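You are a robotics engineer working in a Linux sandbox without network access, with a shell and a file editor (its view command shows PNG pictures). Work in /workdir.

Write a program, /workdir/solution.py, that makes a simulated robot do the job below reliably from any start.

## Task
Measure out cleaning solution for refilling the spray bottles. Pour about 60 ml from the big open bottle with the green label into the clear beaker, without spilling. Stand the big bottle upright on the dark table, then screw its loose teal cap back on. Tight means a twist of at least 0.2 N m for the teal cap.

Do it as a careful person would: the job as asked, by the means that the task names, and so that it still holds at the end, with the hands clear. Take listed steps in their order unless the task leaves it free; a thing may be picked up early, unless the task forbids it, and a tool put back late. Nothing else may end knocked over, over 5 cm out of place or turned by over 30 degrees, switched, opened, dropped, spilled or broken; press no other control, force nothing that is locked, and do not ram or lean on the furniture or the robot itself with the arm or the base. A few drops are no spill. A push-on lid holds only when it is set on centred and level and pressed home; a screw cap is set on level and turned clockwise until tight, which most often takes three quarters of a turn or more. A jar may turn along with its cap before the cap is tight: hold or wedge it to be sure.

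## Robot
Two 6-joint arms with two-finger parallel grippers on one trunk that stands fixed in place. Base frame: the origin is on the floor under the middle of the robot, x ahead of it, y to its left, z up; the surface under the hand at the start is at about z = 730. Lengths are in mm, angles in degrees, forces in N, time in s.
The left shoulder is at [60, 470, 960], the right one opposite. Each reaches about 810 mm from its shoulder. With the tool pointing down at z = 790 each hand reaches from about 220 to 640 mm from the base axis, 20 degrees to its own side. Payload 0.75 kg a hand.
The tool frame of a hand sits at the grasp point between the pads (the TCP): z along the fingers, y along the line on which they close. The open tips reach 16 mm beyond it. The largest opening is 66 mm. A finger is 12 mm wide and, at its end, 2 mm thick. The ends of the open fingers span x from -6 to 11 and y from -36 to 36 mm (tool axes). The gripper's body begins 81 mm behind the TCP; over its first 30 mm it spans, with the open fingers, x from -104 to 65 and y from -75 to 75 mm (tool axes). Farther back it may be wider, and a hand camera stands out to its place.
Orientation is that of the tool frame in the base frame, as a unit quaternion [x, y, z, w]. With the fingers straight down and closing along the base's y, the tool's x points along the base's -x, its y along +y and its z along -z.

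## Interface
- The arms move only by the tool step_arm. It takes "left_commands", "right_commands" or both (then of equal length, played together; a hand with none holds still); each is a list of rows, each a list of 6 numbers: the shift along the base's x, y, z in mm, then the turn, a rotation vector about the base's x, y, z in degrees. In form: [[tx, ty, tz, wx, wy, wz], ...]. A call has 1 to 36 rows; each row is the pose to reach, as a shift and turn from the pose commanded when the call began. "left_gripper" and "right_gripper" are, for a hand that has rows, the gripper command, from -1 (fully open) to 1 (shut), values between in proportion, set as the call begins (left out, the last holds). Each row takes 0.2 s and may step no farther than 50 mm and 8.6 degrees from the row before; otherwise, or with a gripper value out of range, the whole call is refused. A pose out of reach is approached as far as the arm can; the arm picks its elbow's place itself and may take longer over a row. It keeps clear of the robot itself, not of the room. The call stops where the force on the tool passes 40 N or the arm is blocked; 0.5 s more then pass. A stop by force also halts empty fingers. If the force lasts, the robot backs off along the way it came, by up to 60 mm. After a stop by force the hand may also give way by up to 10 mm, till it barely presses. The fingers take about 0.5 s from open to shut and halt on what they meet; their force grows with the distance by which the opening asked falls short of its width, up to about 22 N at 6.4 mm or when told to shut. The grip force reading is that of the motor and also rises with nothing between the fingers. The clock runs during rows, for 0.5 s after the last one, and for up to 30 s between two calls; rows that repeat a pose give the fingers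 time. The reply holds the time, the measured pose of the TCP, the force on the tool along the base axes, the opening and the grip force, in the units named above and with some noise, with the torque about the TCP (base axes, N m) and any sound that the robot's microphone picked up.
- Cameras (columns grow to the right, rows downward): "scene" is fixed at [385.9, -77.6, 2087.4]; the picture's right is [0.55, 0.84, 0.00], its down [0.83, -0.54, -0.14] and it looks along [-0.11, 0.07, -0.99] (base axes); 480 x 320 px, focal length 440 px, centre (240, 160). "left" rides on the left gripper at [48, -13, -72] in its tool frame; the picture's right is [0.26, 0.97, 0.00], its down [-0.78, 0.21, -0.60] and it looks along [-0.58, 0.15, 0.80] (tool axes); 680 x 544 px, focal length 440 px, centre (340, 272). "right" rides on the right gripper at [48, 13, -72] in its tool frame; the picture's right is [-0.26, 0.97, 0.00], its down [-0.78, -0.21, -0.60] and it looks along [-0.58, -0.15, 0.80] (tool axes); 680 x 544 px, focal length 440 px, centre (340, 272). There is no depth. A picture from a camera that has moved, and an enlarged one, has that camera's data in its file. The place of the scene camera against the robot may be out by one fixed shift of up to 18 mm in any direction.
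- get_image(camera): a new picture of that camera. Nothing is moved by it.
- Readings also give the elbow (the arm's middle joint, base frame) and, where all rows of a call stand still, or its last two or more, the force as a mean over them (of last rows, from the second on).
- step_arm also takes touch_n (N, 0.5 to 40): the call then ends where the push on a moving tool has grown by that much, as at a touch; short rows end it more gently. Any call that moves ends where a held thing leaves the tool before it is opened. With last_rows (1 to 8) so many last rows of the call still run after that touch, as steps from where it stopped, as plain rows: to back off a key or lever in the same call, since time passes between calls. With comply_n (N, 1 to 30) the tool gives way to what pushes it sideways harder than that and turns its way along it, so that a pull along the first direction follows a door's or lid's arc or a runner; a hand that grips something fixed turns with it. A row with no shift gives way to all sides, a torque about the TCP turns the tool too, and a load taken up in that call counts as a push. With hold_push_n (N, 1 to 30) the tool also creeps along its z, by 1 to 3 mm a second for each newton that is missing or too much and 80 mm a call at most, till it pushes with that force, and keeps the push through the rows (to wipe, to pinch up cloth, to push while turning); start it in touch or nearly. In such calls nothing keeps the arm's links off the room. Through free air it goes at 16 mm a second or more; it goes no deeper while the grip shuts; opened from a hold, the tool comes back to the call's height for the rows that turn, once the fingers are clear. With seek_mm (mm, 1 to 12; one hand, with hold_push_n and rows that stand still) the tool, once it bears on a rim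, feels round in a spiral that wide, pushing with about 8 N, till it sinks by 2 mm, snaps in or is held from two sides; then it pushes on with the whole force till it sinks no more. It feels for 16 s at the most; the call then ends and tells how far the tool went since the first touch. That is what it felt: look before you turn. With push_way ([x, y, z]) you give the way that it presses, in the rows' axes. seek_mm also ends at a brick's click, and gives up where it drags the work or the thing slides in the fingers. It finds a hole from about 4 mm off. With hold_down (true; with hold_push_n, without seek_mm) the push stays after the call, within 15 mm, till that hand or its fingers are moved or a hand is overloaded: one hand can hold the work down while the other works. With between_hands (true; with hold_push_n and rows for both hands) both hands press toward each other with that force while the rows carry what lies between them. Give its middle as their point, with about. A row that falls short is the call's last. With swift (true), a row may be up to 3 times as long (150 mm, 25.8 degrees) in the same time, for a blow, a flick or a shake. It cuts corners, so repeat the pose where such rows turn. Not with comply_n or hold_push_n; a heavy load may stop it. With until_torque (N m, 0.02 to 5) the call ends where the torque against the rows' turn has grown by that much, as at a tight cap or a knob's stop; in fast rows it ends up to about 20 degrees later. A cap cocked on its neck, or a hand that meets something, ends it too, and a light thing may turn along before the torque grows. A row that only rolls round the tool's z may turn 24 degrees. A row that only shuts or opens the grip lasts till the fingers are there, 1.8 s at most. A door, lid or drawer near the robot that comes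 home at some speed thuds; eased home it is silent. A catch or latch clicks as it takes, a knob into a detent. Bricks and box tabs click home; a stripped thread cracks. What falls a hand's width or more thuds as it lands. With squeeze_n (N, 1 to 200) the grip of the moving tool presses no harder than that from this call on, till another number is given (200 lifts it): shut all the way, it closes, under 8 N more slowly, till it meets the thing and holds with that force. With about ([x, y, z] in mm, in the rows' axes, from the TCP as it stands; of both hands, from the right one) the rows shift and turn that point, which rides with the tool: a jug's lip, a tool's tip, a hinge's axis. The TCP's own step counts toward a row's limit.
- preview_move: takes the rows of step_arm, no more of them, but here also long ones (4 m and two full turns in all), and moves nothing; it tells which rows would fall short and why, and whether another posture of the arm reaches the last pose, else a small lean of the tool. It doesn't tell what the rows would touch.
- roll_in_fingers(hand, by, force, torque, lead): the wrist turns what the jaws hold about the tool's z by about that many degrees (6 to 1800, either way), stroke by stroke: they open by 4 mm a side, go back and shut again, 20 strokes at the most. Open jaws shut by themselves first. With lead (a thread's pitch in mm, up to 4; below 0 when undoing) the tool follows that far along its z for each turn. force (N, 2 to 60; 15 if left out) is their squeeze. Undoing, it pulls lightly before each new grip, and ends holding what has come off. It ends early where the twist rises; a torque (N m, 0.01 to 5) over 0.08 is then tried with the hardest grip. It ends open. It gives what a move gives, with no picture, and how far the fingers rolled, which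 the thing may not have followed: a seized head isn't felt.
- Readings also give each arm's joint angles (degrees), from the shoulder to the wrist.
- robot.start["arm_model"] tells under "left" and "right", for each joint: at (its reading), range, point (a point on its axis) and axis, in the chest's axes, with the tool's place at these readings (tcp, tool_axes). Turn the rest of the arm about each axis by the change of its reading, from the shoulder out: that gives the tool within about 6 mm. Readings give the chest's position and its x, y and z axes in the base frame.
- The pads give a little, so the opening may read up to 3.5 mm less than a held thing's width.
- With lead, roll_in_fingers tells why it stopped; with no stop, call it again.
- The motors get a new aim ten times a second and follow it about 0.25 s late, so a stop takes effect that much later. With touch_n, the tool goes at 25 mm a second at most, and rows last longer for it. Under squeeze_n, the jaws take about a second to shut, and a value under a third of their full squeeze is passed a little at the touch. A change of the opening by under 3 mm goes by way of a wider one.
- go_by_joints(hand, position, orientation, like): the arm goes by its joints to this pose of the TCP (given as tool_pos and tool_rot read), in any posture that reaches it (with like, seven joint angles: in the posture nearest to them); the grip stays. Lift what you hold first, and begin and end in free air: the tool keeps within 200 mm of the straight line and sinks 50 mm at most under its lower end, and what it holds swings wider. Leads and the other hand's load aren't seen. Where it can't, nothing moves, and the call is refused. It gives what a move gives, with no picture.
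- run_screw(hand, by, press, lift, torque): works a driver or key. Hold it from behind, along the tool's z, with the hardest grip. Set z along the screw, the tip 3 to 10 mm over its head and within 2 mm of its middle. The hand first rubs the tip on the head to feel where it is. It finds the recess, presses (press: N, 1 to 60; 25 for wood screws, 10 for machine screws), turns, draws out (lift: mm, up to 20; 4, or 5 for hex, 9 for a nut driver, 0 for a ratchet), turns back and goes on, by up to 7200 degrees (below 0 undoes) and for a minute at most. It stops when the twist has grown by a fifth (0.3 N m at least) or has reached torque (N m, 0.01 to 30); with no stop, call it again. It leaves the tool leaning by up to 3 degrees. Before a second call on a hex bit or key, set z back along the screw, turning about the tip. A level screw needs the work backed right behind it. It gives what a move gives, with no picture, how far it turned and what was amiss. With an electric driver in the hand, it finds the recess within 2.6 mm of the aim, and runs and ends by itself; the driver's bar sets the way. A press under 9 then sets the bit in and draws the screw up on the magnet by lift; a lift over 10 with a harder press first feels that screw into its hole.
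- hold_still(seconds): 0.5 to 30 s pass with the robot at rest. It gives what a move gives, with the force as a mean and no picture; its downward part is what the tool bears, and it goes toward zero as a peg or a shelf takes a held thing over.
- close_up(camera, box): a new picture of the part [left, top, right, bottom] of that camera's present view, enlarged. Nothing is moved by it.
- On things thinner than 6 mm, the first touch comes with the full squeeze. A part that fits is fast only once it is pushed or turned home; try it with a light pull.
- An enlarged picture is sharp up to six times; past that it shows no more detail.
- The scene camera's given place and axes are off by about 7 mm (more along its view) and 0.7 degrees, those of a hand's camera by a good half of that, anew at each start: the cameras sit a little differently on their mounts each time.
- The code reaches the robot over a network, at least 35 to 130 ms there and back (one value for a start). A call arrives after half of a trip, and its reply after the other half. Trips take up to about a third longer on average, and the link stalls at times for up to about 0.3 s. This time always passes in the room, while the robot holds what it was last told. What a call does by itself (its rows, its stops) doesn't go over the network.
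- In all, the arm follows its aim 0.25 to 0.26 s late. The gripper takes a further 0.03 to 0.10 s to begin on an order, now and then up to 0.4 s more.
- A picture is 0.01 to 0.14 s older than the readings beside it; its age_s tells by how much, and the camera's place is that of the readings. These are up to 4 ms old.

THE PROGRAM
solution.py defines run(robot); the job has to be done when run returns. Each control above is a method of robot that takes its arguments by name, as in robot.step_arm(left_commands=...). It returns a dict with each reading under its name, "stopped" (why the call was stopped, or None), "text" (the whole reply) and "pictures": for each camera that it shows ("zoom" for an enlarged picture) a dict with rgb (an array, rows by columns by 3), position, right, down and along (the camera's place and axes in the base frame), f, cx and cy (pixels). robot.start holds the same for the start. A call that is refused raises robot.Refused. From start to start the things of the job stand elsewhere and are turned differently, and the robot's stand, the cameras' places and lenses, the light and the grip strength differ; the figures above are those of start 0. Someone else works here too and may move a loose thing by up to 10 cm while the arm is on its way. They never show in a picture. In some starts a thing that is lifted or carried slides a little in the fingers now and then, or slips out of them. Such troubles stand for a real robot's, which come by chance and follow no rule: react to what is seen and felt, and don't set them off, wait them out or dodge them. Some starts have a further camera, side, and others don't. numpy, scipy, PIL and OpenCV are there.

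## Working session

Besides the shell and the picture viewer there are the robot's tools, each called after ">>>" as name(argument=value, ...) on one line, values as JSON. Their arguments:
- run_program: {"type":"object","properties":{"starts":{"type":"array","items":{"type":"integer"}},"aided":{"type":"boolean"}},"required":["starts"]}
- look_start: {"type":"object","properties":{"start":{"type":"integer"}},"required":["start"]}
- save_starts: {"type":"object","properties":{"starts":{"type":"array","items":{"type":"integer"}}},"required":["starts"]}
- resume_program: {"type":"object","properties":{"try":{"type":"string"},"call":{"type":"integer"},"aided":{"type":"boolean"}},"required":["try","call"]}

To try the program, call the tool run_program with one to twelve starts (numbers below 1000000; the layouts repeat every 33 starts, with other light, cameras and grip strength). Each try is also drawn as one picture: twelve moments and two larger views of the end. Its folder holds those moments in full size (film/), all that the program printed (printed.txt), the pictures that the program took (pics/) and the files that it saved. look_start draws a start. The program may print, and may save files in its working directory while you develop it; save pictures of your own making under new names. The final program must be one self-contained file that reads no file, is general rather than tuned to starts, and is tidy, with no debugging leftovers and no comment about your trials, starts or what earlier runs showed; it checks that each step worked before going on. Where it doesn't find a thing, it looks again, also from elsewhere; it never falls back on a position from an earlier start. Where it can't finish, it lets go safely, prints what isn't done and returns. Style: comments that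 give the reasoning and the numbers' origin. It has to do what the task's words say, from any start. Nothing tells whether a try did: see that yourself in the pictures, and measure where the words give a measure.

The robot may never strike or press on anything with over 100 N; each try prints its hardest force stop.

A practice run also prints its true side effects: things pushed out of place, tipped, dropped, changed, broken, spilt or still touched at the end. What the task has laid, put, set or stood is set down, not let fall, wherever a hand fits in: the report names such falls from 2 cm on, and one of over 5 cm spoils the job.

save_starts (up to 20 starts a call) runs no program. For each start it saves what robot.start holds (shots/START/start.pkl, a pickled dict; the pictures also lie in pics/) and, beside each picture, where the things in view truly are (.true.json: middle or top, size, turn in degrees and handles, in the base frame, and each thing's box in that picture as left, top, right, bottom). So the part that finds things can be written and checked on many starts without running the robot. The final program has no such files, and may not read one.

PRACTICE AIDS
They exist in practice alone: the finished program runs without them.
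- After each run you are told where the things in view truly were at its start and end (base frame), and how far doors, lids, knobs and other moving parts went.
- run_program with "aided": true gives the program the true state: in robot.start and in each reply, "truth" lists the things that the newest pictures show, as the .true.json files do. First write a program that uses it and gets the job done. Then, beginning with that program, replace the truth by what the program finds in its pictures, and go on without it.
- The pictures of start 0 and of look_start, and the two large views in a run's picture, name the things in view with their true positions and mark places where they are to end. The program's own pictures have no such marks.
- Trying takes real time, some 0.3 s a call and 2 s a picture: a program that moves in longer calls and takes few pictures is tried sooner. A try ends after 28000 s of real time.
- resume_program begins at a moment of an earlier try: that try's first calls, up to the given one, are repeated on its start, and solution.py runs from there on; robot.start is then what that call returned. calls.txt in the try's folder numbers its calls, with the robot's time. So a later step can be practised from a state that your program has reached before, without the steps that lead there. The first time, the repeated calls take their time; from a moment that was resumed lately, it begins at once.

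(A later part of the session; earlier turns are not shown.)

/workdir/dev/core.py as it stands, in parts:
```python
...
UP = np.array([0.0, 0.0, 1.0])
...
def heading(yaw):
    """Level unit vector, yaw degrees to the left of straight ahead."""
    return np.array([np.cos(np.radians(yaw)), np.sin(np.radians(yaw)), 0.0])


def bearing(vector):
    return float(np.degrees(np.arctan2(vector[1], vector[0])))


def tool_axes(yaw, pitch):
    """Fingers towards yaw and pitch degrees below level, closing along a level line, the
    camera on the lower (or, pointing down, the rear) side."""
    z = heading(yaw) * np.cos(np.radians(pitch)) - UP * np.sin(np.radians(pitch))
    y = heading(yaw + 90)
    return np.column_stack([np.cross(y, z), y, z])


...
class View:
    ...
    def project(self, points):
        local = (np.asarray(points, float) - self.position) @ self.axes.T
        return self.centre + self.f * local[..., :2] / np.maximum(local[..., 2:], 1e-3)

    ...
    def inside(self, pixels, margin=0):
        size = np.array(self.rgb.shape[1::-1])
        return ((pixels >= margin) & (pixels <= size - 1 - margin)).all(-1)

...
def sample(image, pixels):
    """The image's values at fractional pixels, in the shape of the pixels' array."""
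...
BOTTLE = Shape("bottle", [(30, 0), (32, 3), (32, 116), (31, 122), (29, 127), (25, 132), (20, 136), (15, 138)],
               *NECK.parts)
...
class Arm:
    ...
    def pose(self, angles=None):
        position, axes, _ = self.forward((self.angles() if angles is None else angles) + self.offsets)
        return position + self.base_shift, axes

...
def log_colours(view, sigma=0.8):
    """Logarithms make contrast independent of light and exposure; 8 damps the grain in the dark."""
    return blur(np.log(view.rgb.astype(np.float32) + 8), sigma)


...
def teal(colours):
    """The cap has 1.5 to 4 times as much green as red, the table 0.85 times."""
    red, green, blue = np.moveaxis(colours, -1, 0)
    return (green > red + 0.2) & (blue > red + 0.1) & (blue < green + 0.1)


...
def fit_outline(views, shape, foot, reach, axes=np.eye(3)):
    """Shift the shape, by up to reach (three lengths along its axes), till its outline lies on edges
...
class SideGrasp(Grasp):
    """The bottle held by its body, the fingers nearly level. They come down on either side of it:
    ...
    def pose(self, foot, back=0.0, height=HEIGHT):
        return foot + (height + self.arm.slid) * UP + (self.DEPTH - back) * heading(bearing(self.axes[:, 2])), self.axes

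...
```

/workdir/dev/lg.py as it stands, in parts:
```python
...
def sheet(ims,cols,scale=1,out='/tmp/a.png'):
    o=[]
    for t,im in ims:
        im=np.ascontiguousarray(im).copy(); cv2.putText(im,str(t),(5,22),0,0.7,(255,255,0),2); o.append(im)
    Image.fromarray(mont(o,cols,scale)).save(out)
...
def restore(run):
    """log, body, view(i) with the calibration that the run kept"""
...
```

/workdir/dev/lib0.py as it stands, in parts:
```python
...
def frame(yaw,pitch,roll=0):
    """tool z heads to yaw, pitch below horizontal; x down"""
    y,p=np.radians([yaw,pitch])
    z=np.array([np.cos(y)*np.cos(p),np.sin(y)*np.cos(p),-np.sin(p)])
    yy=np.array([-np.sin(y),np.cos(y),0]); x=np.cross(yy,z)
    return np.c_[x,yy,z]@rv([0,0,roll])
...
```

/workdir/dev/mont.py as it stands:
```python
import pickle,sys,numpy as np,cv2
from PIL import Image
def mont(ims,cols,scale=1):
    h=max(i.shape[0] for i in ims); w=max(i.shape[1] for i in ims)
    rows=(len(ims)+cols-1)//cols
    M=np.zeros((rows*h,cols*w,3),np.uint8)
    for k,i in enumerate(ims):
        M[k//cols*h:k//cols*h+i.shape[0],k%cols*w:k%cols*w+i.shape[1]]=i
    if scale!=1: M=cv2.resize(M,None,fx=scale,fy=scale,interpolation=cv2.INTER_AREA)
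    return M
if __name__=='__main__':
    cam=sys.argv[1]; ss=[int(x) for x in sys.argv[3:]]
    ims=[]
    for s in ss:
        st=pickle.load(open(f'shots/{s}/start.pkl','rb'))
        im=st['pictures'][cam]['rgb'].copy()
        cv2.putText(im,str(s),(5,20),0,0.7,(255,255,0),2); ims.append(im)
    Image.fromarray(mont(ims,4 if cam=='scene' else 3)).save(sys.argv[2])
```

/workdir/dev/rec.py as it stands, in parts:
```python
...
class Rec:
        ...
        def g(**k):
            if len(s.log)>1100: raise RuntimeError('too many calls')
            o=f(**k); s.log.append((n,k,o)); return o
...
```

```bash
cd /workdir && cat > /tmp/t.py <<'E'
import sys,re; sys.path.insert(0,'/workdir/dev')
from lg import *
import core; from core import *
H=np.arange(30,80,0.5); ims=[]
for run,I in (('037_start173',(232,241,499)),('037_start174',(89,102,208,210)),('037_start175',(89,201,205)),('037_start176',(89,102))):
  L,b,view=restore(run)
  for i in I:
    v=view(i); a=b.arms[L[i][1]['camera']]; axes0=tool_axes(bearing(a.pose()[1][:,2]),8)
    pos,axes=a.pose(); g=SideGrasp(a,BOTTLE,axes0); frame=axes@axes0.T; foot0=pos-frame@g.pose(np.zeros(3))[0]
    foot,sup=fit_outline([v],BOTTLE,foot0,(10,10,0),frame)
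    near=bearing((v.position-foot)@frame)
    wall=np.array([32*heading(near+o) for o in range(-54,55,3)])+H[:,None,None]*UP
    px=v.project(foot+wall@frame.T); m=teal(sample(log_colours(v),px))&v.inside(px)
    im=v.rgb.copy()
    for p,k in zip(px.reshape(-1,2)[::3],m.ravel()[::3]):
        if np.abs(p).max()<3000: cv2.circle(im,(int(p[0]),int(p[1])),2 if k else 1,(255,0,0) if k else (0,0,255),-1)
    ims.append((run[-3:]+' %d'%i,im))
sheet(ims,4,0.55)
E
python3 /tmp/t.py
```

```text
(no output)
```

View /tmp/a.png

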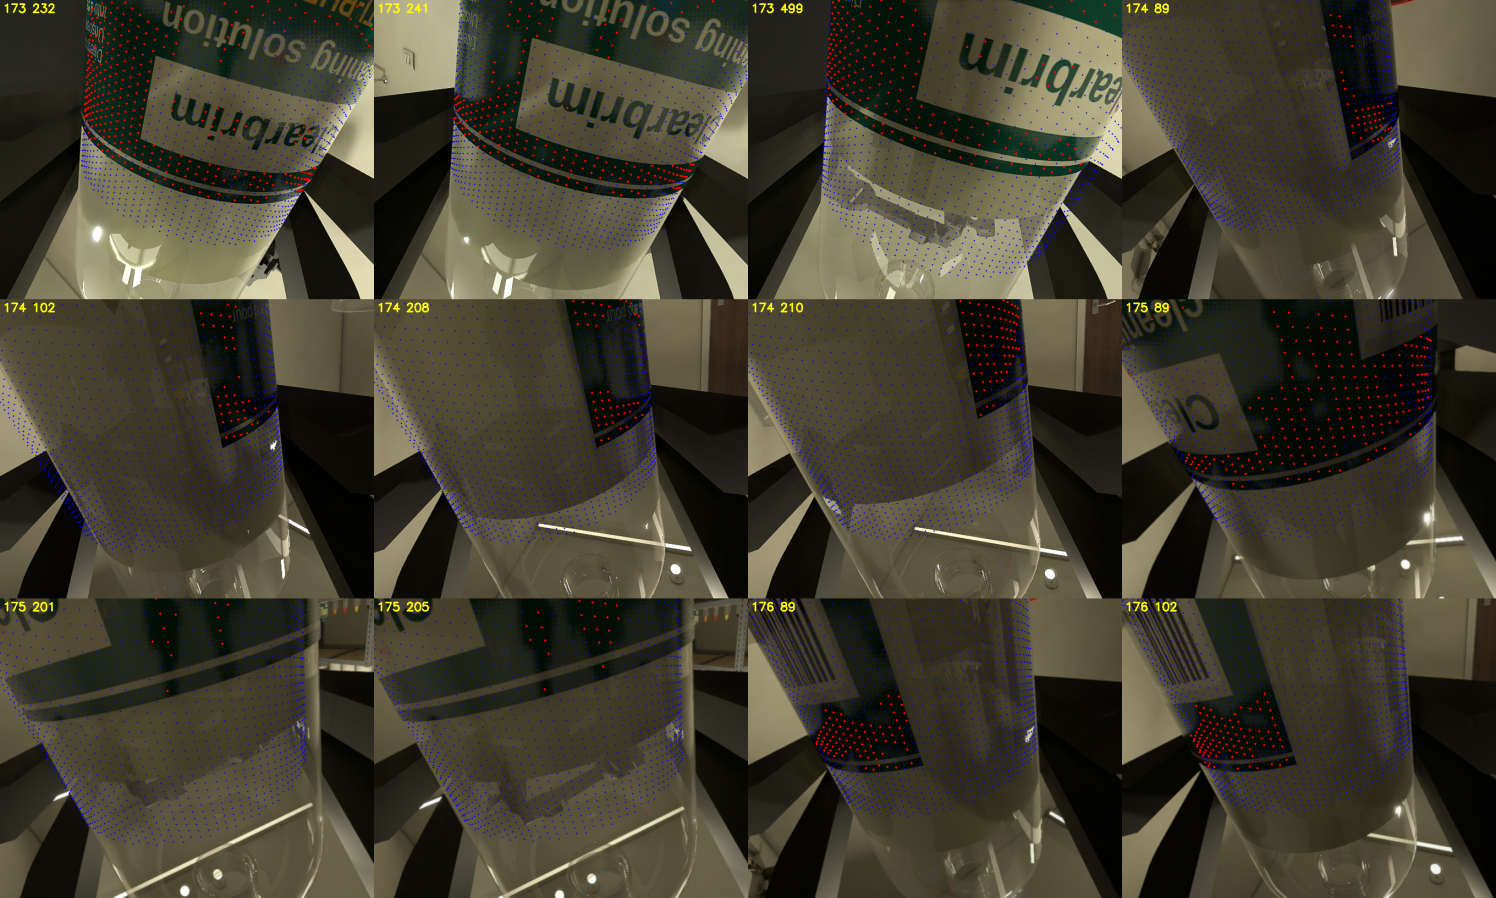

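```bash
cd /workdir && wc -l src/*.py && cat src/70_grasps.py && cat dev/slide2.py
```

```text
  126 src/10_geometry.py
   48 src/15_things.py
  334 src/20_arm.py
  209 src/30_calibration.py
   39 src/40_survey.py
  127 src/50_finding.py
   55 src/55_outline.py
  128 src/60_table.py
  255 src/70_grasps.py
  194 src/80_pour.py
  116 src/85_cap.py
  253 src/90_job.py
 1884 total
# ---------------------------------------------------------------- taking things and putting them down

class Grasp:
    """A way for an arm to hold a thing. Its poses are given for the place of the thing's foot."""

    def __init__(self, arm, shape, axes):
        self.arm, self.shape, self.axes = arm, shape, axes

    def turned(self, degrees):
        """The same hold on the thing, turned with it about the vertical."""
        return type(self)(self.arm, self.shape, turn(UP * degrees) @ self.axes)

    def load(self):
        """The thing as points in the tool frame."""
        return (self.shape.mesh() - self.pose(np.zeros(3))[0]) @ self.axes

    def solid(self, table):
        return self.arm.solid(self.arm.solve(*self.pose(table.places[self.shape]), self.posture))

    def way(self, table, start, end, enough=NEEDED):
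        """Poses up, across and down with the thing: as low as there is room, in case it slips. The
        greater heights clear the spray bottles and the big bottle."""
        options = []
        for lift in (20, 55, 145, 180):
            z = max(self.pose(above(end[0], lift))[0][2], start[0][2], end[0][2])
            options.append((lift / 15, [start] + [(np.append(p[:2], z), axes) for p, axes in (start, end)] + [end]))
        return choose(options, lambda way: table.rooms(self.arm, way, self.posture, [self.shape], self.load()), enough)

    def plan_setting(self, table, start, then):
        """The turned hold in which the thing is brought from a pose to its place on the table then."""
        foot = then.places[self.shape]
        swing = bearing(foot - self.arm.shoulder) - bearing(start[0] - self.arm.shoulder)

        def rooms(grasp):
            yield from grasp.rooms(then)
            yield grasp.way(table, start, grasp.pose(foot))[1]

        return choose([(abs(off) / 10, self.turned(swing + off)) for off in range(-90, 91, 15)], rooms)

    def close(self):
        self.arm.grasp = self
        width = self.arm.set_grip(1)
        note("close", self.shape.name, width)
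        if not self.widths[0] < width < self.widths[1]:
            raise Failure("the %s hand got no proper hold of the %s" % (self.arm.hand, self.shape.name))

    def holds(self):
        return self.arm.read("width") > 15             # the narrowest hold, on the bottle's neck, reads 20

    def check_hold(self):
        if not self.holds():
            raise Failure("the %s has slipped out of the %s hand" % (self.shape.name, self.arm.hand))

    def check_load(self):
        self.check_hold()

    def carry(self, table, end):
        """Carry the thing to a pose, stopping on the way to see that it sits in the fingers as it did,
        and that the other things have stayed put."""
        self.check_load()
        # The arm is never quite where it was planned to be; the way need be no freer than its ends.
        ends = [self.arm.pose(), end]
        enough = min(min(table.rooms(self.arm, [pose], self.posture, [self.shape], self.load())) for pose in ends)
        way, _ = self.way(table, *ends, min(enough, NEEDED) - 3)
        if way is None:
            raise Failure("there is no free way for the %s" % self.shape.name)
        for pose in way[1:]:
            now = self.arm.pose()
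            if np.linalg.norm(pose[0] - now[0]) > 5:
                table.check_standing()
                # Lifts are checked more often: a thing that has slipped shouldn't be taken high.
                for stage in line(now, pose, 40 if pose[0][2] > now[0][2] + 10 else 120, 90):
                    self.arm.move(*stage, step=15)     # 75 mm a second: the liquid hardly sloshes
                    self.check_load()

    def put(self, table, foot):
        self.carry(table, self.pose(foot + 18 * UP))
        self.lower(table, foot)

    def lower(self, table, foot):
        """Set the thing down from just above its place, and let go once the table bears it."""
        if not self.arm.press(*self.pose(foot - self.arm.slid * UP), 6):
            raise Failure("the %s found no footing" % self.shape.name)
        note("put", self.arm.pose()[0] - self.pose(foot)[0])
        table.places[self.shape] = foot
        self.release()
        table.check([self.shape], 20)

    def release(self):
        self.arm.relax()
        self.arm.set_grip(-1)
        self.arm.grasp, self.arm.slid = None, 0.0
        withdraw(self.arm)


def withdraw(arm):
    """Take the open hand straight up and out of the way; a steep one goes back along its fingers."""
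    position, axes = arm.pose()
    out = -axes[:, 2] if axes[2, 2] < -0.75 else UP
    height = position[2] - TABLE_Z
    if height < 200:
        arm.shift(out / out[2] * (200 - height), step=12)
    if height < 250:
        arm.shift(60 * UP + 30 * heading(bearing(arm.shoulder - position)))
    park(arm)


class SideGrasp(Grasp):
    """The bottle held by its body, the fingers nearly level. They come down on either side of it:
    their gap is 66 mm at the tips but 71 mm farther back, and the bottle is 64 mm wide."""

    posture, widths = SIDEWAYS, (53, 63)           # the opening reads 58 to 60 on the bottle
    # At this height and pitch the camera clears the table by 12 mm, and the stalk stays under a
    # hand that turns the cap.
    HEIGHT, PITCH = 78.0, 8.0
    DEPTH = 8.0                # the bottle's axis lies this far behind the TCP, mid-way along the pads
    # The looks on the way: distance back, height, and how far off the bottle may then be. The camera
    # looks upward, so it must be this low; the first look is from beyond where the bottle could be moved to.
    LOOKS = [(140, 172, 15), (60, 160, 6), (0, 145, 4)]
    OFFSETS = range(-60, 61, 10)       # of the fingers' bearing from that of the arm

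    def pose(self, foot, back=0.0, height=HEIGHT):
        return foot + (height + self.arm.slid) * UP + (self.DEPTH - back) * heading(bearing(self.axes[:, 2])), self.axes

    def check_load(self):
        """The opening doesn't tell how high the fingers are on the bottle, but their camera sees its
        shoulder and its neck. At 70 mm of slide, the fingers are at the neck."""
        self.check_hold()
        view, (position, axes) = self.arm.look(), self.arm.pose()
        frame = axes @ self.axes.T
        foot = position - frame @ self.pose(np.zeros(3))[0]
        changes = np.arange(0, 71, 10) - 10 * round(self.arm.slid / 10)
        fits = [fit_outline([view], BOTTLE, foot - change * frame[:, 2], (7, 7, 6), frame) for change in changes]
        # Where it was before is the likeliest.
        found, _ = fits[np.argmax([support + 0.05 * (change == 0) for change, (_, support) in zip(changes, fits)])]
        note("slide", len(self.arm.body.robot.log) - 1, (foot - found) @ frame, np.array([fit[1] for fit in fits]))
        change = (foot - found) @ frame[:, 2]
        self.arm.slid += change
        if change > 12:
            raise Failure("the bottle has slid by %.0f mm in the fingers" % change)

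    def hover(self, foot):
        return self.pose(foot, self.LOOKS[0][0], 280)

    def rooms(self, table):
        foot = table.places[BOTTLE]
        yield from table.rooms(self.arm, [self.pose(foot), self.pose(foot, 0, 220)], SIDEWAYS, [BOTTLE], self.load())
        looks = [self.hover(foot)] + [self.pose(foot, *look[:2]) for look in self.LOOKS]
        yield from table.rooms(self.arm, looks, SIDEWAYS, [BOTTLE])

    @classmethod
    def options(cls, arm, foot):
        """Straight from the shoulder is best, since the wrist then needn't bend sideways."""
        return [(abs(off) / 4, cls(arm, BOTTLE, tool_axes(bearing(foot - arm.shoulder) + off, cls.PITCH)))
                for off in cls.OFFSETS]

    @classmethod
    def plan(cls, table, arms, enough=NEEDED):
        options = [option for arm in arms for option in cls.options(arm, table.places[BOTTLE])]
        return choose(options, lambda grasp: grasp.rooms(table), enough)

    def take(self, table):
        arm, foot = self.arm, table.places[BOTTLE]
        arm.jump(*self.hover(foot), SIDEWAYS)
        for back, height, reach in self.LOOKS:
            table.check([shape for shape in table.places if shape is not BOTTLE or back > 100])
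            arm.move(*self.pose(foot, back, height))
            foot = table.locate(BOTTLE, [arm.look()], foot, (reach,) * 3)
        arm.move(*self.pose(foot, 0, 135), step=5)     # the fingers are still beside the narrower shoulder
        arm.centre(self.pose(foot, 0, arm.pose()[0][2] - foot[2])[0])
        note("over", (self.pose(foot, 0, 135)[0] - arm.pose()[0]) @ self.axes)
        arm.move(self.pose(foot)[0] - self.axes[:, 1] * ((self.pose(foot)[0] - arm.pose()[0]) @ self.axes[:, 1]), step=7)
        note("down", (self.pose(foot)[0] - arm.pose()[0]) @ self.axes)
        if np.linalg.norm(arm.pose()[0] - self.pose(foot)[0]) > 8:
            raise Failure("the fingers didn't get down round the bottle")
        self.close()


class Hold(SideGrasp):
    """The same hold on a bottle that stays on the table; unloaded, the arm may stretch farther."""

    OFFSETS = sorted({*SideGrasp.OFFSETS, *range(-24, 25, 3)})     # it has to pass between the plate and the beaker

    def load(self):
        return None


class Pinch(Grasp):
    """The cap, or the bottle by its neck, held from above between the fingertips."""

    posture, widths = OVERHAND, (17, 30)           # the neck is 23 mm wide, the cap 26
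    POINT = np.array([1.0, 0, 10])                 # the middle of the pads' ends, in the tool frame
    HEIGHTS = {CAP: 11.0, BOTTLE: 149.0}           # the cap's ribbed skirt; the neck
    LOOKS = [(90, 12), (45, 5), (22, 3)]           # distance back, and how far off the thing may then be
    LEANS = (0, -12, 12, -24, 24, -36, 36)

    def pose(self, foot, back=0.0):
        return foot + self.HEIGHTS[self.shape] * UP - self.axes @ (self.POINT + [0, 0, back]), self.axes

    def hover(self, foot):
        """With the tips well over the tallest thing, the bottle."""
        return self.pose(foot, max(110, (TABLE_Z + 200 - self.pose(foot)[0][2]) / -self.axes[2, 2]))

    def rooms(self, table, other=None):
        foot = table.places[self.shape]
        return table.rooms(self.arm, [self.pose(foot), self.hover(foot)], OVERHAND, [self.shape], other=other)

    @classmethod
    def options(cls, table, arms, shape, leans=LEANS):
        """Upright is best. A finger on the cap's tab would lift its lid a little, the more so in screwing."""
        options = []
        for yaw in range(0, 360, 15):
            on_tab = np.cos(np.radians(yaw + 90 - table.tab)) ** 2 * (shape is CAP)
            options += [(abs(lean) / 3 + 12 * on_tab, cls(arm, shape, tool_axes(yaw, 90 - lean)))
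                        for arm in arms for lean in leans if on_tab < 0.45 or len(leans) > 1]
        return options

    @classmethod
    def plan(cls, table, arms, shape, leans=LEANS, other=None):
        return choose(cls.options(table, arms, shape, leans), lambda pinch: pinch.rooms(table, other))

    def take(self, table):
        arm, foot = self.arm, table.places[self.shape]
        arm.jump(*self.hover(foot), OVERHAND)
        table.check_standing()
        for back, reach in self.LOOKS:
            arm.move(*self.pose(foot, back), step=back / 5)
            foot = table.locate(self.shape, [arm.look()], foot, (reach, reach, 0))
        arm.move(*self.pose(foot), step=4)
        arm.centre(self.pose(foot)[0])
        note("down", (self.pose(foot)[0] - arm.pose()[0]) @ self.axes)
        if np.linalg.norm(arm.pose()[0] - self.pose(foot)[0]) > 6:
            raise Failure("the fingers didn't get down round the %s" % self.shape.name)
        self.close()


def spots(x, y, reach):
    """Places on the table round an ideal one, each with its cost."""
    shifts = np.mgrid[-reach:reach + 1:25, -reach:reach + 1:25].reshape(2, -1).T
    return [(np.linalg.norm(shift) / 12, above(shift + [x, y], 0)) for shift in shifts if np.linalg.norm(shift) <= reach]


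def plan_spot(table, grasp, start, options, rooms):
    """Of these spots, the best to which the thing can be brought from a pose and at which the table
    then has the given rooms; and the hold in which it arrives."""
    def all_rooms(spot):
        then = table.imagine(grasp.shape, spot)
        yield then.standing_room(grasp.shape) - 5
        yield from rooms(then)
        yield grasp.plan_setting(table, start, then)[1]

    spot, _ = choose(options, all_rooms)
    return None if spot is None else (grasp.plan_setting(table, start, table.imagine(grasp.shape, spot))[0], spot)


import sys,re; sys.path.insert(0,'/workdir/dev')
from lg import *
import core; from core import *
H=np.arange(20,100,0.5)
def measure(a,v,axes0):
    pos,axes=a.pose(); g=SideGrasp(a,BOTTLE,axes0); frame=axes@axes0.T; foot0=pos-frame@g.pose(np.zeros(3))[0]
    foot,sup=fit_outline([v],BOTTLE,foot0,(10,10,0),frame)
    near=bearing((v.position-foot)@frame)
    wall=np.array([32*heading(near+o) for o in range(-54,55,3)])+H[:,None,None]*UP
    px=v.project(foot+wall@frame.T); col=sample(log_colours(v),px); m=teal(col)&v.shows(px)
    cols=m.sum(0)>6
    tops=np.array([H[np.nonzero(m[:,j])[0][-1]] for j in np.nonzero(cols)[0]])
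    im=sample(v.rgb,px)[::-1].copy(); im[~v.shows(px)[::-1]]=0
    return (np.median(tops) if len(tops) else 0),cols.mean(),(foot-foot0)@axes,sup,im
ims=[]
for run in sys.argv[1:]:
    L,b,view=restore(run); out=[]
    for l in open(glob.glob(f'/workdir/runs/{run}*')[0]+'/notes.txt'):
        if l.startswith('put'): out.append('PUT')
        if not l.startswith('slide'): continue
        i=int(l.split()[1]); v=view(i); a=b.arms[L[i][1]['camera']]
        top,fr,d,sup,im=measure(a,v,tool_axes(bearing(a.pose()[1][:,2]),8))
        out.append('%d:%.1f(%.0f%%,d%.0f)'%(i,65-top,100*fr,d[2])); ims.append(cv2.resize(im,(37,120)))
    print(run[-3:],' '.join(out))
Image.fromarray(mont(ims,36,1)).save('/tmp/a.png')
```

```bash
cd /workdir && cat src/90_job.py && cat src/60_table.py
```

```text
# ---------------------------------------------------------------- the job

ATTEMPTS = 5
# The room asked for the hand that holds the bottle while the other caps it: in full, tight, or no such hand.
HOLDER_NEEDS = (NEEDED, NEEDED / 2, None)


class Job:
    def __init__(self, robot):
        self.body = Body(robot)
        self.arms = list(self.body.arms.values())
        self.table = None
        self.calibrated = False
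        self.volume, self.poured, self.seated, self.tight = 0.0, False, False, False
        self.first_shots = [(arm, arm.angles(), robot.start["pictures"][arm.hand]) for arm in self.arms]

    def survey(self, attempt):
        """Look the table over; each further attempt does so from somewhat other places."""
        aside = 30 * (attempt > 0) * heading(100 * attempt)
        lookouts = np.array(LOOKOUTS) + np.append(aside, [aside[1] / 2, 0])
        for arm in self.arms:
            park(arm)
        tiles = scene_tiles(self.body)
        shots = [shot for arm in self.arms for shot in tour(arm, lookouts)]
        if not self.calibrated:
            shots = self.first_shots + shots
            calibrate(self.body, tiles, shots)
            self.calibrated = True
        views = [self.body.scene_view(tile) for tile in tiles] + [shot_view(*shot) for shot in shots]
        self.table = Table(self.body, Survey(views))
        note("places", *self.table.places.values(), "tab", self.table.tab)

    def arms_by_cap(self):
        return sorted(self.arms, key=lambda arm: np.linalg.norm(self.table.places[CAP] - arm.shoulder))

    def plan_bottle_spot(self, grasp, start, rooms=lambda table: [], needs=HOLDER_NEEDS):
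        """Where to stand the bottle so that it can be capped, best by the hand on the cap's side."""
        table, cap = self.table, self.table.places[CAP]
        for holder_needs, turner in product(needs, self.arms_by_cap()):
            def all_rooms(then):
                yield from turning_rooms(then, turner)
                if holder_needs:
                    yield Hold.plan(then, [turner.other], holder_needs)[1] + NEEDED - holder_needs
                yield from rooms(then)
                pinches = sorted(Pinch.options(then, self.arms, CAP), key=lambda option: option[0])
                if not any(all(room > NEEDED for room in pinch.rooms(then)) for _, pinch in pinches):
                    yield -np.inf

            # The turning hand has the shorter reach, and needs some 170 mm to fetch the cap with ease.
            options = [(cost + max(0, 170 - np.linalg.norm(spot - cap)) / 3, spot)
                       for cost, spot in spots(330, 70 * np.sign(turner.shoulder[1]), 175)]
            plan = plan_spot(table, grasp, start, options, all_rooms)
            if plan:
                return plan
        return None

    def move_bottle(self, rooms=lambda table: [], needs=HOLDER_NEEDS):
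        """Stand the bottle where both hands reach it, by its neck if there is no room beside it; False if
        there is no such place."""
        table = self.table
        for grasp, _ in (SideGrasp.plan(table, self.arms), Pinch.plan(table, self.arms, BOTTLE)):
            plan = grasp and self.plan_bottle_spot(grasp, grasp.pose(table.places[BOTTLE]), rooms, needs)
            if plan:
                note("move bottle", type(grasp).__name__, grasp.arm.hand, plan[1])
                grasp.take(table)
                plan[0].put(table, plan[1])
                return True
        return False

    def plan_pour(self, table):
        """The grasp and the pour of the hand that has more room for them, and that room."""
        plans = [(None, None, -np.inf)]
        for arm in self.arms:
            grasp, grasp_room = SideGrasp.plan(table, [arm])
            if grasp:
                pour, pour_room = Pour.plan(table, arm, grasp.pose(table.places[BOTTLE]))
                plans.append((grasp, pour, min(grasp_room, pour_room)))
        return max(plans, key=lambda plan: plan[2])

    def measure_out(self):
        table = self.table
        grasp, pour, room = self.plan_pour(table)
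        if not pour and self.move_bottle(lambda then: [self.plan_pour(then)[2]]):
            grasp, pour, room = self.plan_pour(table)
        setting = pour and self.plan_bottle_spot(pour.grasp, pour.pose(table.places[BEAKER]))
        if not setting:
            raise Failure("there is no room to pour and to stand the bottle")
        watcher, (hover, lookout) = grasp.arm.other, pour.plan_watch(table)[0]
        note("pour", grasp.arm.hand, pour.sense, room, "spot", setting[1])
        grasp.take(table)
        grasp.carry(table, pour.pose(table.places[BEAKER]))
        grasp.arm.relax()
        watcher.jump(*hover, OVERHAND)
        table.check_standing()
        watcher.move(*lookout)
        watcher.relax()
        gauge = Gauge(table, watcher, self.volume)
        try:
            pour.tilt_to(pour.DRY_TILT, 4)
            pour.aim(table, gauge)
            pour.arm.relax()
            pour.run(gauge)
        finally:
            self.volume = max(self.volume, pour.volume)
        self.poured = self.volume > WANTED_ML - 8
        pour.tilt_to(0, 5)
        withdraw(watcher)
        setting[0].put(table, setting[1])
        if not self.poured:
            raise Failure("only %.0f ml came out" % self.volume)

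    def turners(self):
        """The hands that can turn the cap on the neck, each with the other's hold on the bottle or None;
        the best first. The bottle never stands quite as planned, so less room will do."""
        table = self.table
        pairs = [(arm, Hold.plan(table, [arm.other], 0)[0])
                 for arm in self.arms_by_cap() if min(turning_rooms(table, arm)) > NEEDED / 2]
        return sorted(pairs, key=lambda pair: pair[1] is None)

    def move_cap(self, turner, holder):
        """Lay the cap where the turning hand can take it upright, or else where that hand reaches it at all."""
        table = self.table
        goals = ((spots(350, 270 * np.sign(turner.shoulder[1]), 175), [0], holder), (spots(350, 0, 150), Pinch.LEANS, None))
        for options, leans, other in goals:
            for arm in (turner, turner.other):
                pinch, _ = Pinch.plan(table, [arm], CAP)
                plan = pinch and plan_spot(table, pinch, pinch.pose(table.places[CAP]), options,
                                           lambda then: [Pinch.plan(then, [turner], CAP, leans, other)[1]])
                if plan:
                    note("move cap", arm.hand, pinch.axes[:, 2], plan[1])
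                    pinch.take(table)
                    plan[0].put(table, plan[1])
                    table.find_tab()
                    return True
        return False

    def prepare_capping(self):
        """Move the bottle or the cap till a hand can take the cap upright and turn it on the neck. Unheld,
        the bottle may turn along, so a place where it can be held is sought, if need be where the cap lies."""
        if not any(hold for _, hold in self.turners()) and not self.move_bottle(needs=HOLDER_NEEDS[:2]):
            if self.move_cap(self.arms_by_cap()[0], None):
                self.move_bottle(needs=HOLDER_NEEDS[:2])
        for _ in range(4):
            for turner, hold in self.turners():
                holder = hold and hold.solid(self.table)
                pinch, _ = Pinch.plan(self.table, [turner], CAP, [0], holder)
                if pinch:
                    return pinch, hold
                if self.move_cap(turner, holder):
                    break
            else:
                if not self.move_bottle():
                    break
        raise Failure("there is no room to cap the bottle")

    def close_bottle(self):
        table = self.table
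        pinch, hold = self.prepare_capping()
        note("cap", pinch.arm.hand, bearing(pinch.axes[:, 1]) - 90, "held" if hold else "FREE")
        if hold:
            hold.take(table)
            hold.arm.relax()
        pinch.take(table)
        pinch.arm.move(*pinch.hover(table.places[CAP]), step=15)
        pinch.check_hold()
        pinch.arm.roll(-pinch.arm.rolled())
        for _ in range(3):
            neck = find_neck(table, pinch)
            self.seated = seat_cap(pinch, neck)
            self.seated = self.tight = self.seated and screw_cap(pinch, neck)
            if self.tight:
                pinch.release()
                return hold and hold.release()
        raise Failure("the cap doesn't go over the neck")

    def inspect(self):
        """See the bottle standing with its cap on; if it was missed once, as far off as it may have been moved."""
        table = self.table
        table.check([BOTTLE], 12 + table.doubts.get(BOTTLE, 0))
        table.places[CAP] = table.places[BOTTLE] + (BOTTLE.height - SINK - THREAD_PITCH) * UP
        table.check([CAP])

    def put_away(self, grasp):
        """Set down what a hand holds: straight below, or at a free place nearby, or else where it came from."""
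        table, arm, shape = self.table, grasp.arm, grasp.shape
        if shape is CAP and grasp.axes[2, 2] < -0.99:
            arm.shift(max(0, TABLE_Z + 210 - arm.pose()[0][2]) * UP)
            arm.roll(-arm.rolled())
        position, axes = arm.pose()
        grasp = grasp.turned(bearing(axes[:, 1]) - bearing(grasp.axes[:, 1]))
        below = above(position - grasp.pose(np.zeros(3))[0], 0)
        if min(table.imagine(shape, below).standing_room(shape),
               *table.rooms(arm, [(position, axes), grasp.pose(below)], grasp.posture, [shape])) > 0:
            arm.move(*min(grasp.pose(below + 18 * UP), (position, axes), key=lambda pose: pose[0][2]), step=10)
            return grasp.lower(table, below)
        # Lifted a little, it is clear of whatever it was near.
        plan = plan_spot(table, grasp, (position + 100 * UP, axes), spots(*table.places[shape][:2], 250), lambda then: [])
        if plan is None:
            table.doubts = dict.fromkeys(table.doubts, 0.0)
        grasp, spot = plan or (grasp, table.places[shape])
        grasp.put(table, spot)

    def clear_hand(self, arm):
        grasp = arm.grasp
        if grasp is None:
            return withdraw(arm)
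        standing = arm.pose()[0][2] < grasp.pose(above((0, 0), 8))[0][2]
        if standing or not grasp.holds() or (grasp.shape is CAP and self.seated):
            return grasp.release()
        self.put_away(grasp)

    def clear_hands(self):
        """After a mishap: the bottle upright first, then the other hand away, then the bottle down."""
        arms = sorted(self.arms, key=lambda arm: isinstance(arm.grasp, SideGrasp))
        if isinstance(arms[1].grasp, SideGrasp) and abs(roll_of(arms[1])) > 4:
            persist(lambda: arms[1].roll(-roll_of(arms[1]), 6))
        return all([persist(lambda: self.clear_hand(arm)) for arm in arms])


def persist(step, tries=4):
    for _ in range(tries):
        try:
            step()
            return True
        except Failure as failure:
            print("While clearing the hands:", failure)
    return False


def run(robot):
    job = Job(robot)
    KEEP["job"] = job
    for attempt in range(ATTEMPTS):
        try:
            if not job.tight:
                job.survey(attempt)
                if not job.poured:
                    job.measure_out()
                job.close_bottle()
            job.inspect()
            print("Done: %.0f ml are in the beaker, and the bottle stands capped." % job.volume)
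            return
        except Failure as failure:
            print("Attempt %d: %s" % (attempt + 1, failure))
            note("FAILURE", len(robot.log) - 1, str(failure))
        if not job.clear_hands():
            print("Not done: a hand found no safe way to let go and withdraw.")
            break
        if job.seated and not job.tight:
            break
    if not job.poured:
        print("Not done: the beaker holds about %.0f ml, not %.0f." % (job.volume, WANTED_ML))
    print("Not done: " + ("the capped bottle isn't seen standing." if job.tight else "the cap isn't screwed on tight."))
# ---------------------------------------------------------------- the table and the room on it

TALL, LOW = 125.0, 35.0        # what is taken for the height of other things: spray bottles, and flat things
NEEDED, AMPLE = 8.0, 30.0      # room (mm): the least that covers the errors, and more than which is no better
SURE = 0.3                     # of a thing's outline, edges bear out 0.5 or more if it is there, else 0.3 at most


class Table:
    """Where the things of the job stand, and what else is in the way."""

    def __init__(self, body, survey):
        self.body = body
        self.places, self.doubts, self.tab = {}, {}, 0.0
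        allowed, own = IN_REACH, np.zeros(PLAN_SHAPE, bool)
        # The least scores lie midway between those of the thing itself and of anything else.
        for shape, find, least in ((BOTTLE, survey.bottle, 0.55), (CAP, survey.cap, 0.45), (BEAKER, survey.beaker, 0.35)):
            place, score = find(allowed)
            if score < least:
                raise Failure("the %s wasn't found" % shape.name)
            self.places[shape] = place
            allowed = allowed & ~near(place, shape.radius + 10)
            own |= near(place, shape.radius + 18)
        top, occupied, tall = survey.ground()
        self.to_edge = distances(~top)
        self.clutter = [(TALL, distances(tall & ~own)), (LOW, distances(occupied & top & ~own))]
        self.check(self.places, 10)
        self.find_tab()

    def clearance(self, points, radii=0.0, without=()):
        """The least gap between some balls and the robot's plate or what stands on the table."""
        heights = points[:, 2] - TABLE_Z
        gaps = [np.maximum(points[:, 0] - PLATE_X, points[:, 2] - PLATE_TOP)]
        gaps += [np.maximum(sample(plan, plan_pixels(points)), heights - top) for top, plan in self.clutter]
        for shape, place in self.places.items():
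            if shape not in without:
                radius = shape.radius + self.doubts.get(shape, 0)
                gaps.append(np.maximum(np.linalg.norm((points - place)[:, :2], axis=1) - radius, heights - shape.height))
        return (np.min(gaps, 0) - radii).min()

    def rooms(self, arm, poses, posture, without=(), load=None, other=None):
        """The room of an arm, step by step on the straight lines through these poses. The load is
        given as points in the tool frame, the other arm as balls."""
        angles = posture
        for position, axes in poses[:1] + [pose for ends in zip(poses, poses[1:]) for pose in line(*ends, 40, 20)]:
            before, angles = angles, arm.solve(position, axes, angles)
            if angles is None or (before is not posture and np.abs(angles - before).max() > 90):
                yield -np.inf
                return
            points, radii = arm.solid(angles)
            yield min(arm.ease(angles, load is not None), self.clearance(points, radii, without))
            yield 2.5 * (points[len(FINGER_ENDS):, 2].min() - TABLE_Z)       # heights are known best
            if load is not None:
                yield self.clearance(position + load @ axes.T, 0, without)
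            if other is not None:
                yield (cdist(points, other[0]) - radii[:, None] - other[1]).min() - 15       # both may be off

    def standing_room(self, shape):
        """The room round a thing at its place, from the table's edge too."""
        edge = sample(self.to_edge, plan_pixels(self.places[shape])[None])[0] - shape.radius
        return min(edge, self.clearance(self.places[shape] + shape.mesh(), 0, [shape]))

    def imagine(self, shape, place):
        """The table as it would be with this thing at that place."""
        table = copy(self)
        table.places = {**self.places, shape: place}
        return table

    def locate(self, shape, views, foot, reach, part=None):
        """A thing's foot, by its outline or a part of that in these views."""
        found, support = fit_outline(views, part or shape, foot, reach)
        note("locate", shape.name, len(self.body.robot.log) - 1, found - foot, support)
        if support < SURE:
            self.doubts[shape] = 100.0             # as far as someone may have moved it
            raise Failure("the %s isn't where it was" % shape.name)
        return found

    def scene_view(self, point, radius):
        """The scene camera's close-up, with what the arms hide marked."""
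        view = self.body.look(point, radius)
        mask = np.zeros(view.hidden.shape, np.uint8)
        for arm in self.body.arms.values():
            points, radii = arm.solid(arm.angles())
            sizes = (radii + 16) * view.f / ((points - view.position) @ view.axes[2])
            for pixel, size in zip(view.project(points), sizes):
                cv2.circle(mask, (int(pixel[0]), int(pixel[1])), int(size), 1, -1)
        view.hidden = mask > 0
        return view

    def check(self, shapes, reach=8):
        """See from above that these things are still at their places, unless an arm hides them."""
        for shape in shapes:
            foot = self.places[shape]
            view = self.scene_view(foot + UP * shape.height / 2, shape.radius + shape.height / 4 + reach)
            note("seen", shape.name, view.shows(view.project(shape.outline(view, foot, np.eye(3))[0])).mean())
            if view.shows(view.project(shape.outline(view, foot, np.eye(3))[0])).mean() > 0.4:
                self.places[shape] = self.locate(shape, [view], foot, (reach, reach, 0))

    def check_standing(self):
        """Check all things that no hand holds, and that aren't known to have gone."""
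        held = [arm.grasp.shape for arm in self.body.arms.values() if arm.grasp]
        self.check([shape for shape in self.places if shape not in held and shape not in self.doubts])

    def find_tab(self):
        self.tab = tab_bearing(self.scene_view(self.places[CAP] + 12 * UP, 25), self.places[CAP])


def distances(mask):
    """For each spot of the plan, the distance to the mask in mm."""
    return np.minimum(cv2.distanceTransform((~mask).view(np.uint8), cv2.DIST_L2, 5) * PLAN_MM, 1000)


def choose(options, rooms, enough=NEEDED):
    """Of the options (cost, choice), the choice whose least room less its cost is greatest, and that
    room; no choice if none has enough room."""
    best, best_room, best_score = None, -np.inf, -np.inf
    for cost, choice in sorted(options, key=lambda option: option[0]):
        least, needed = AMPLE, max(enough, best_score + cost + 2)
        if least < needed:
            break
        for room in rooms(choice):
            least = min(least, room)
            if least < needed:
                break
        else:
            best, best_room, best_score = choice, least, least - cost
    return best, best_room
```

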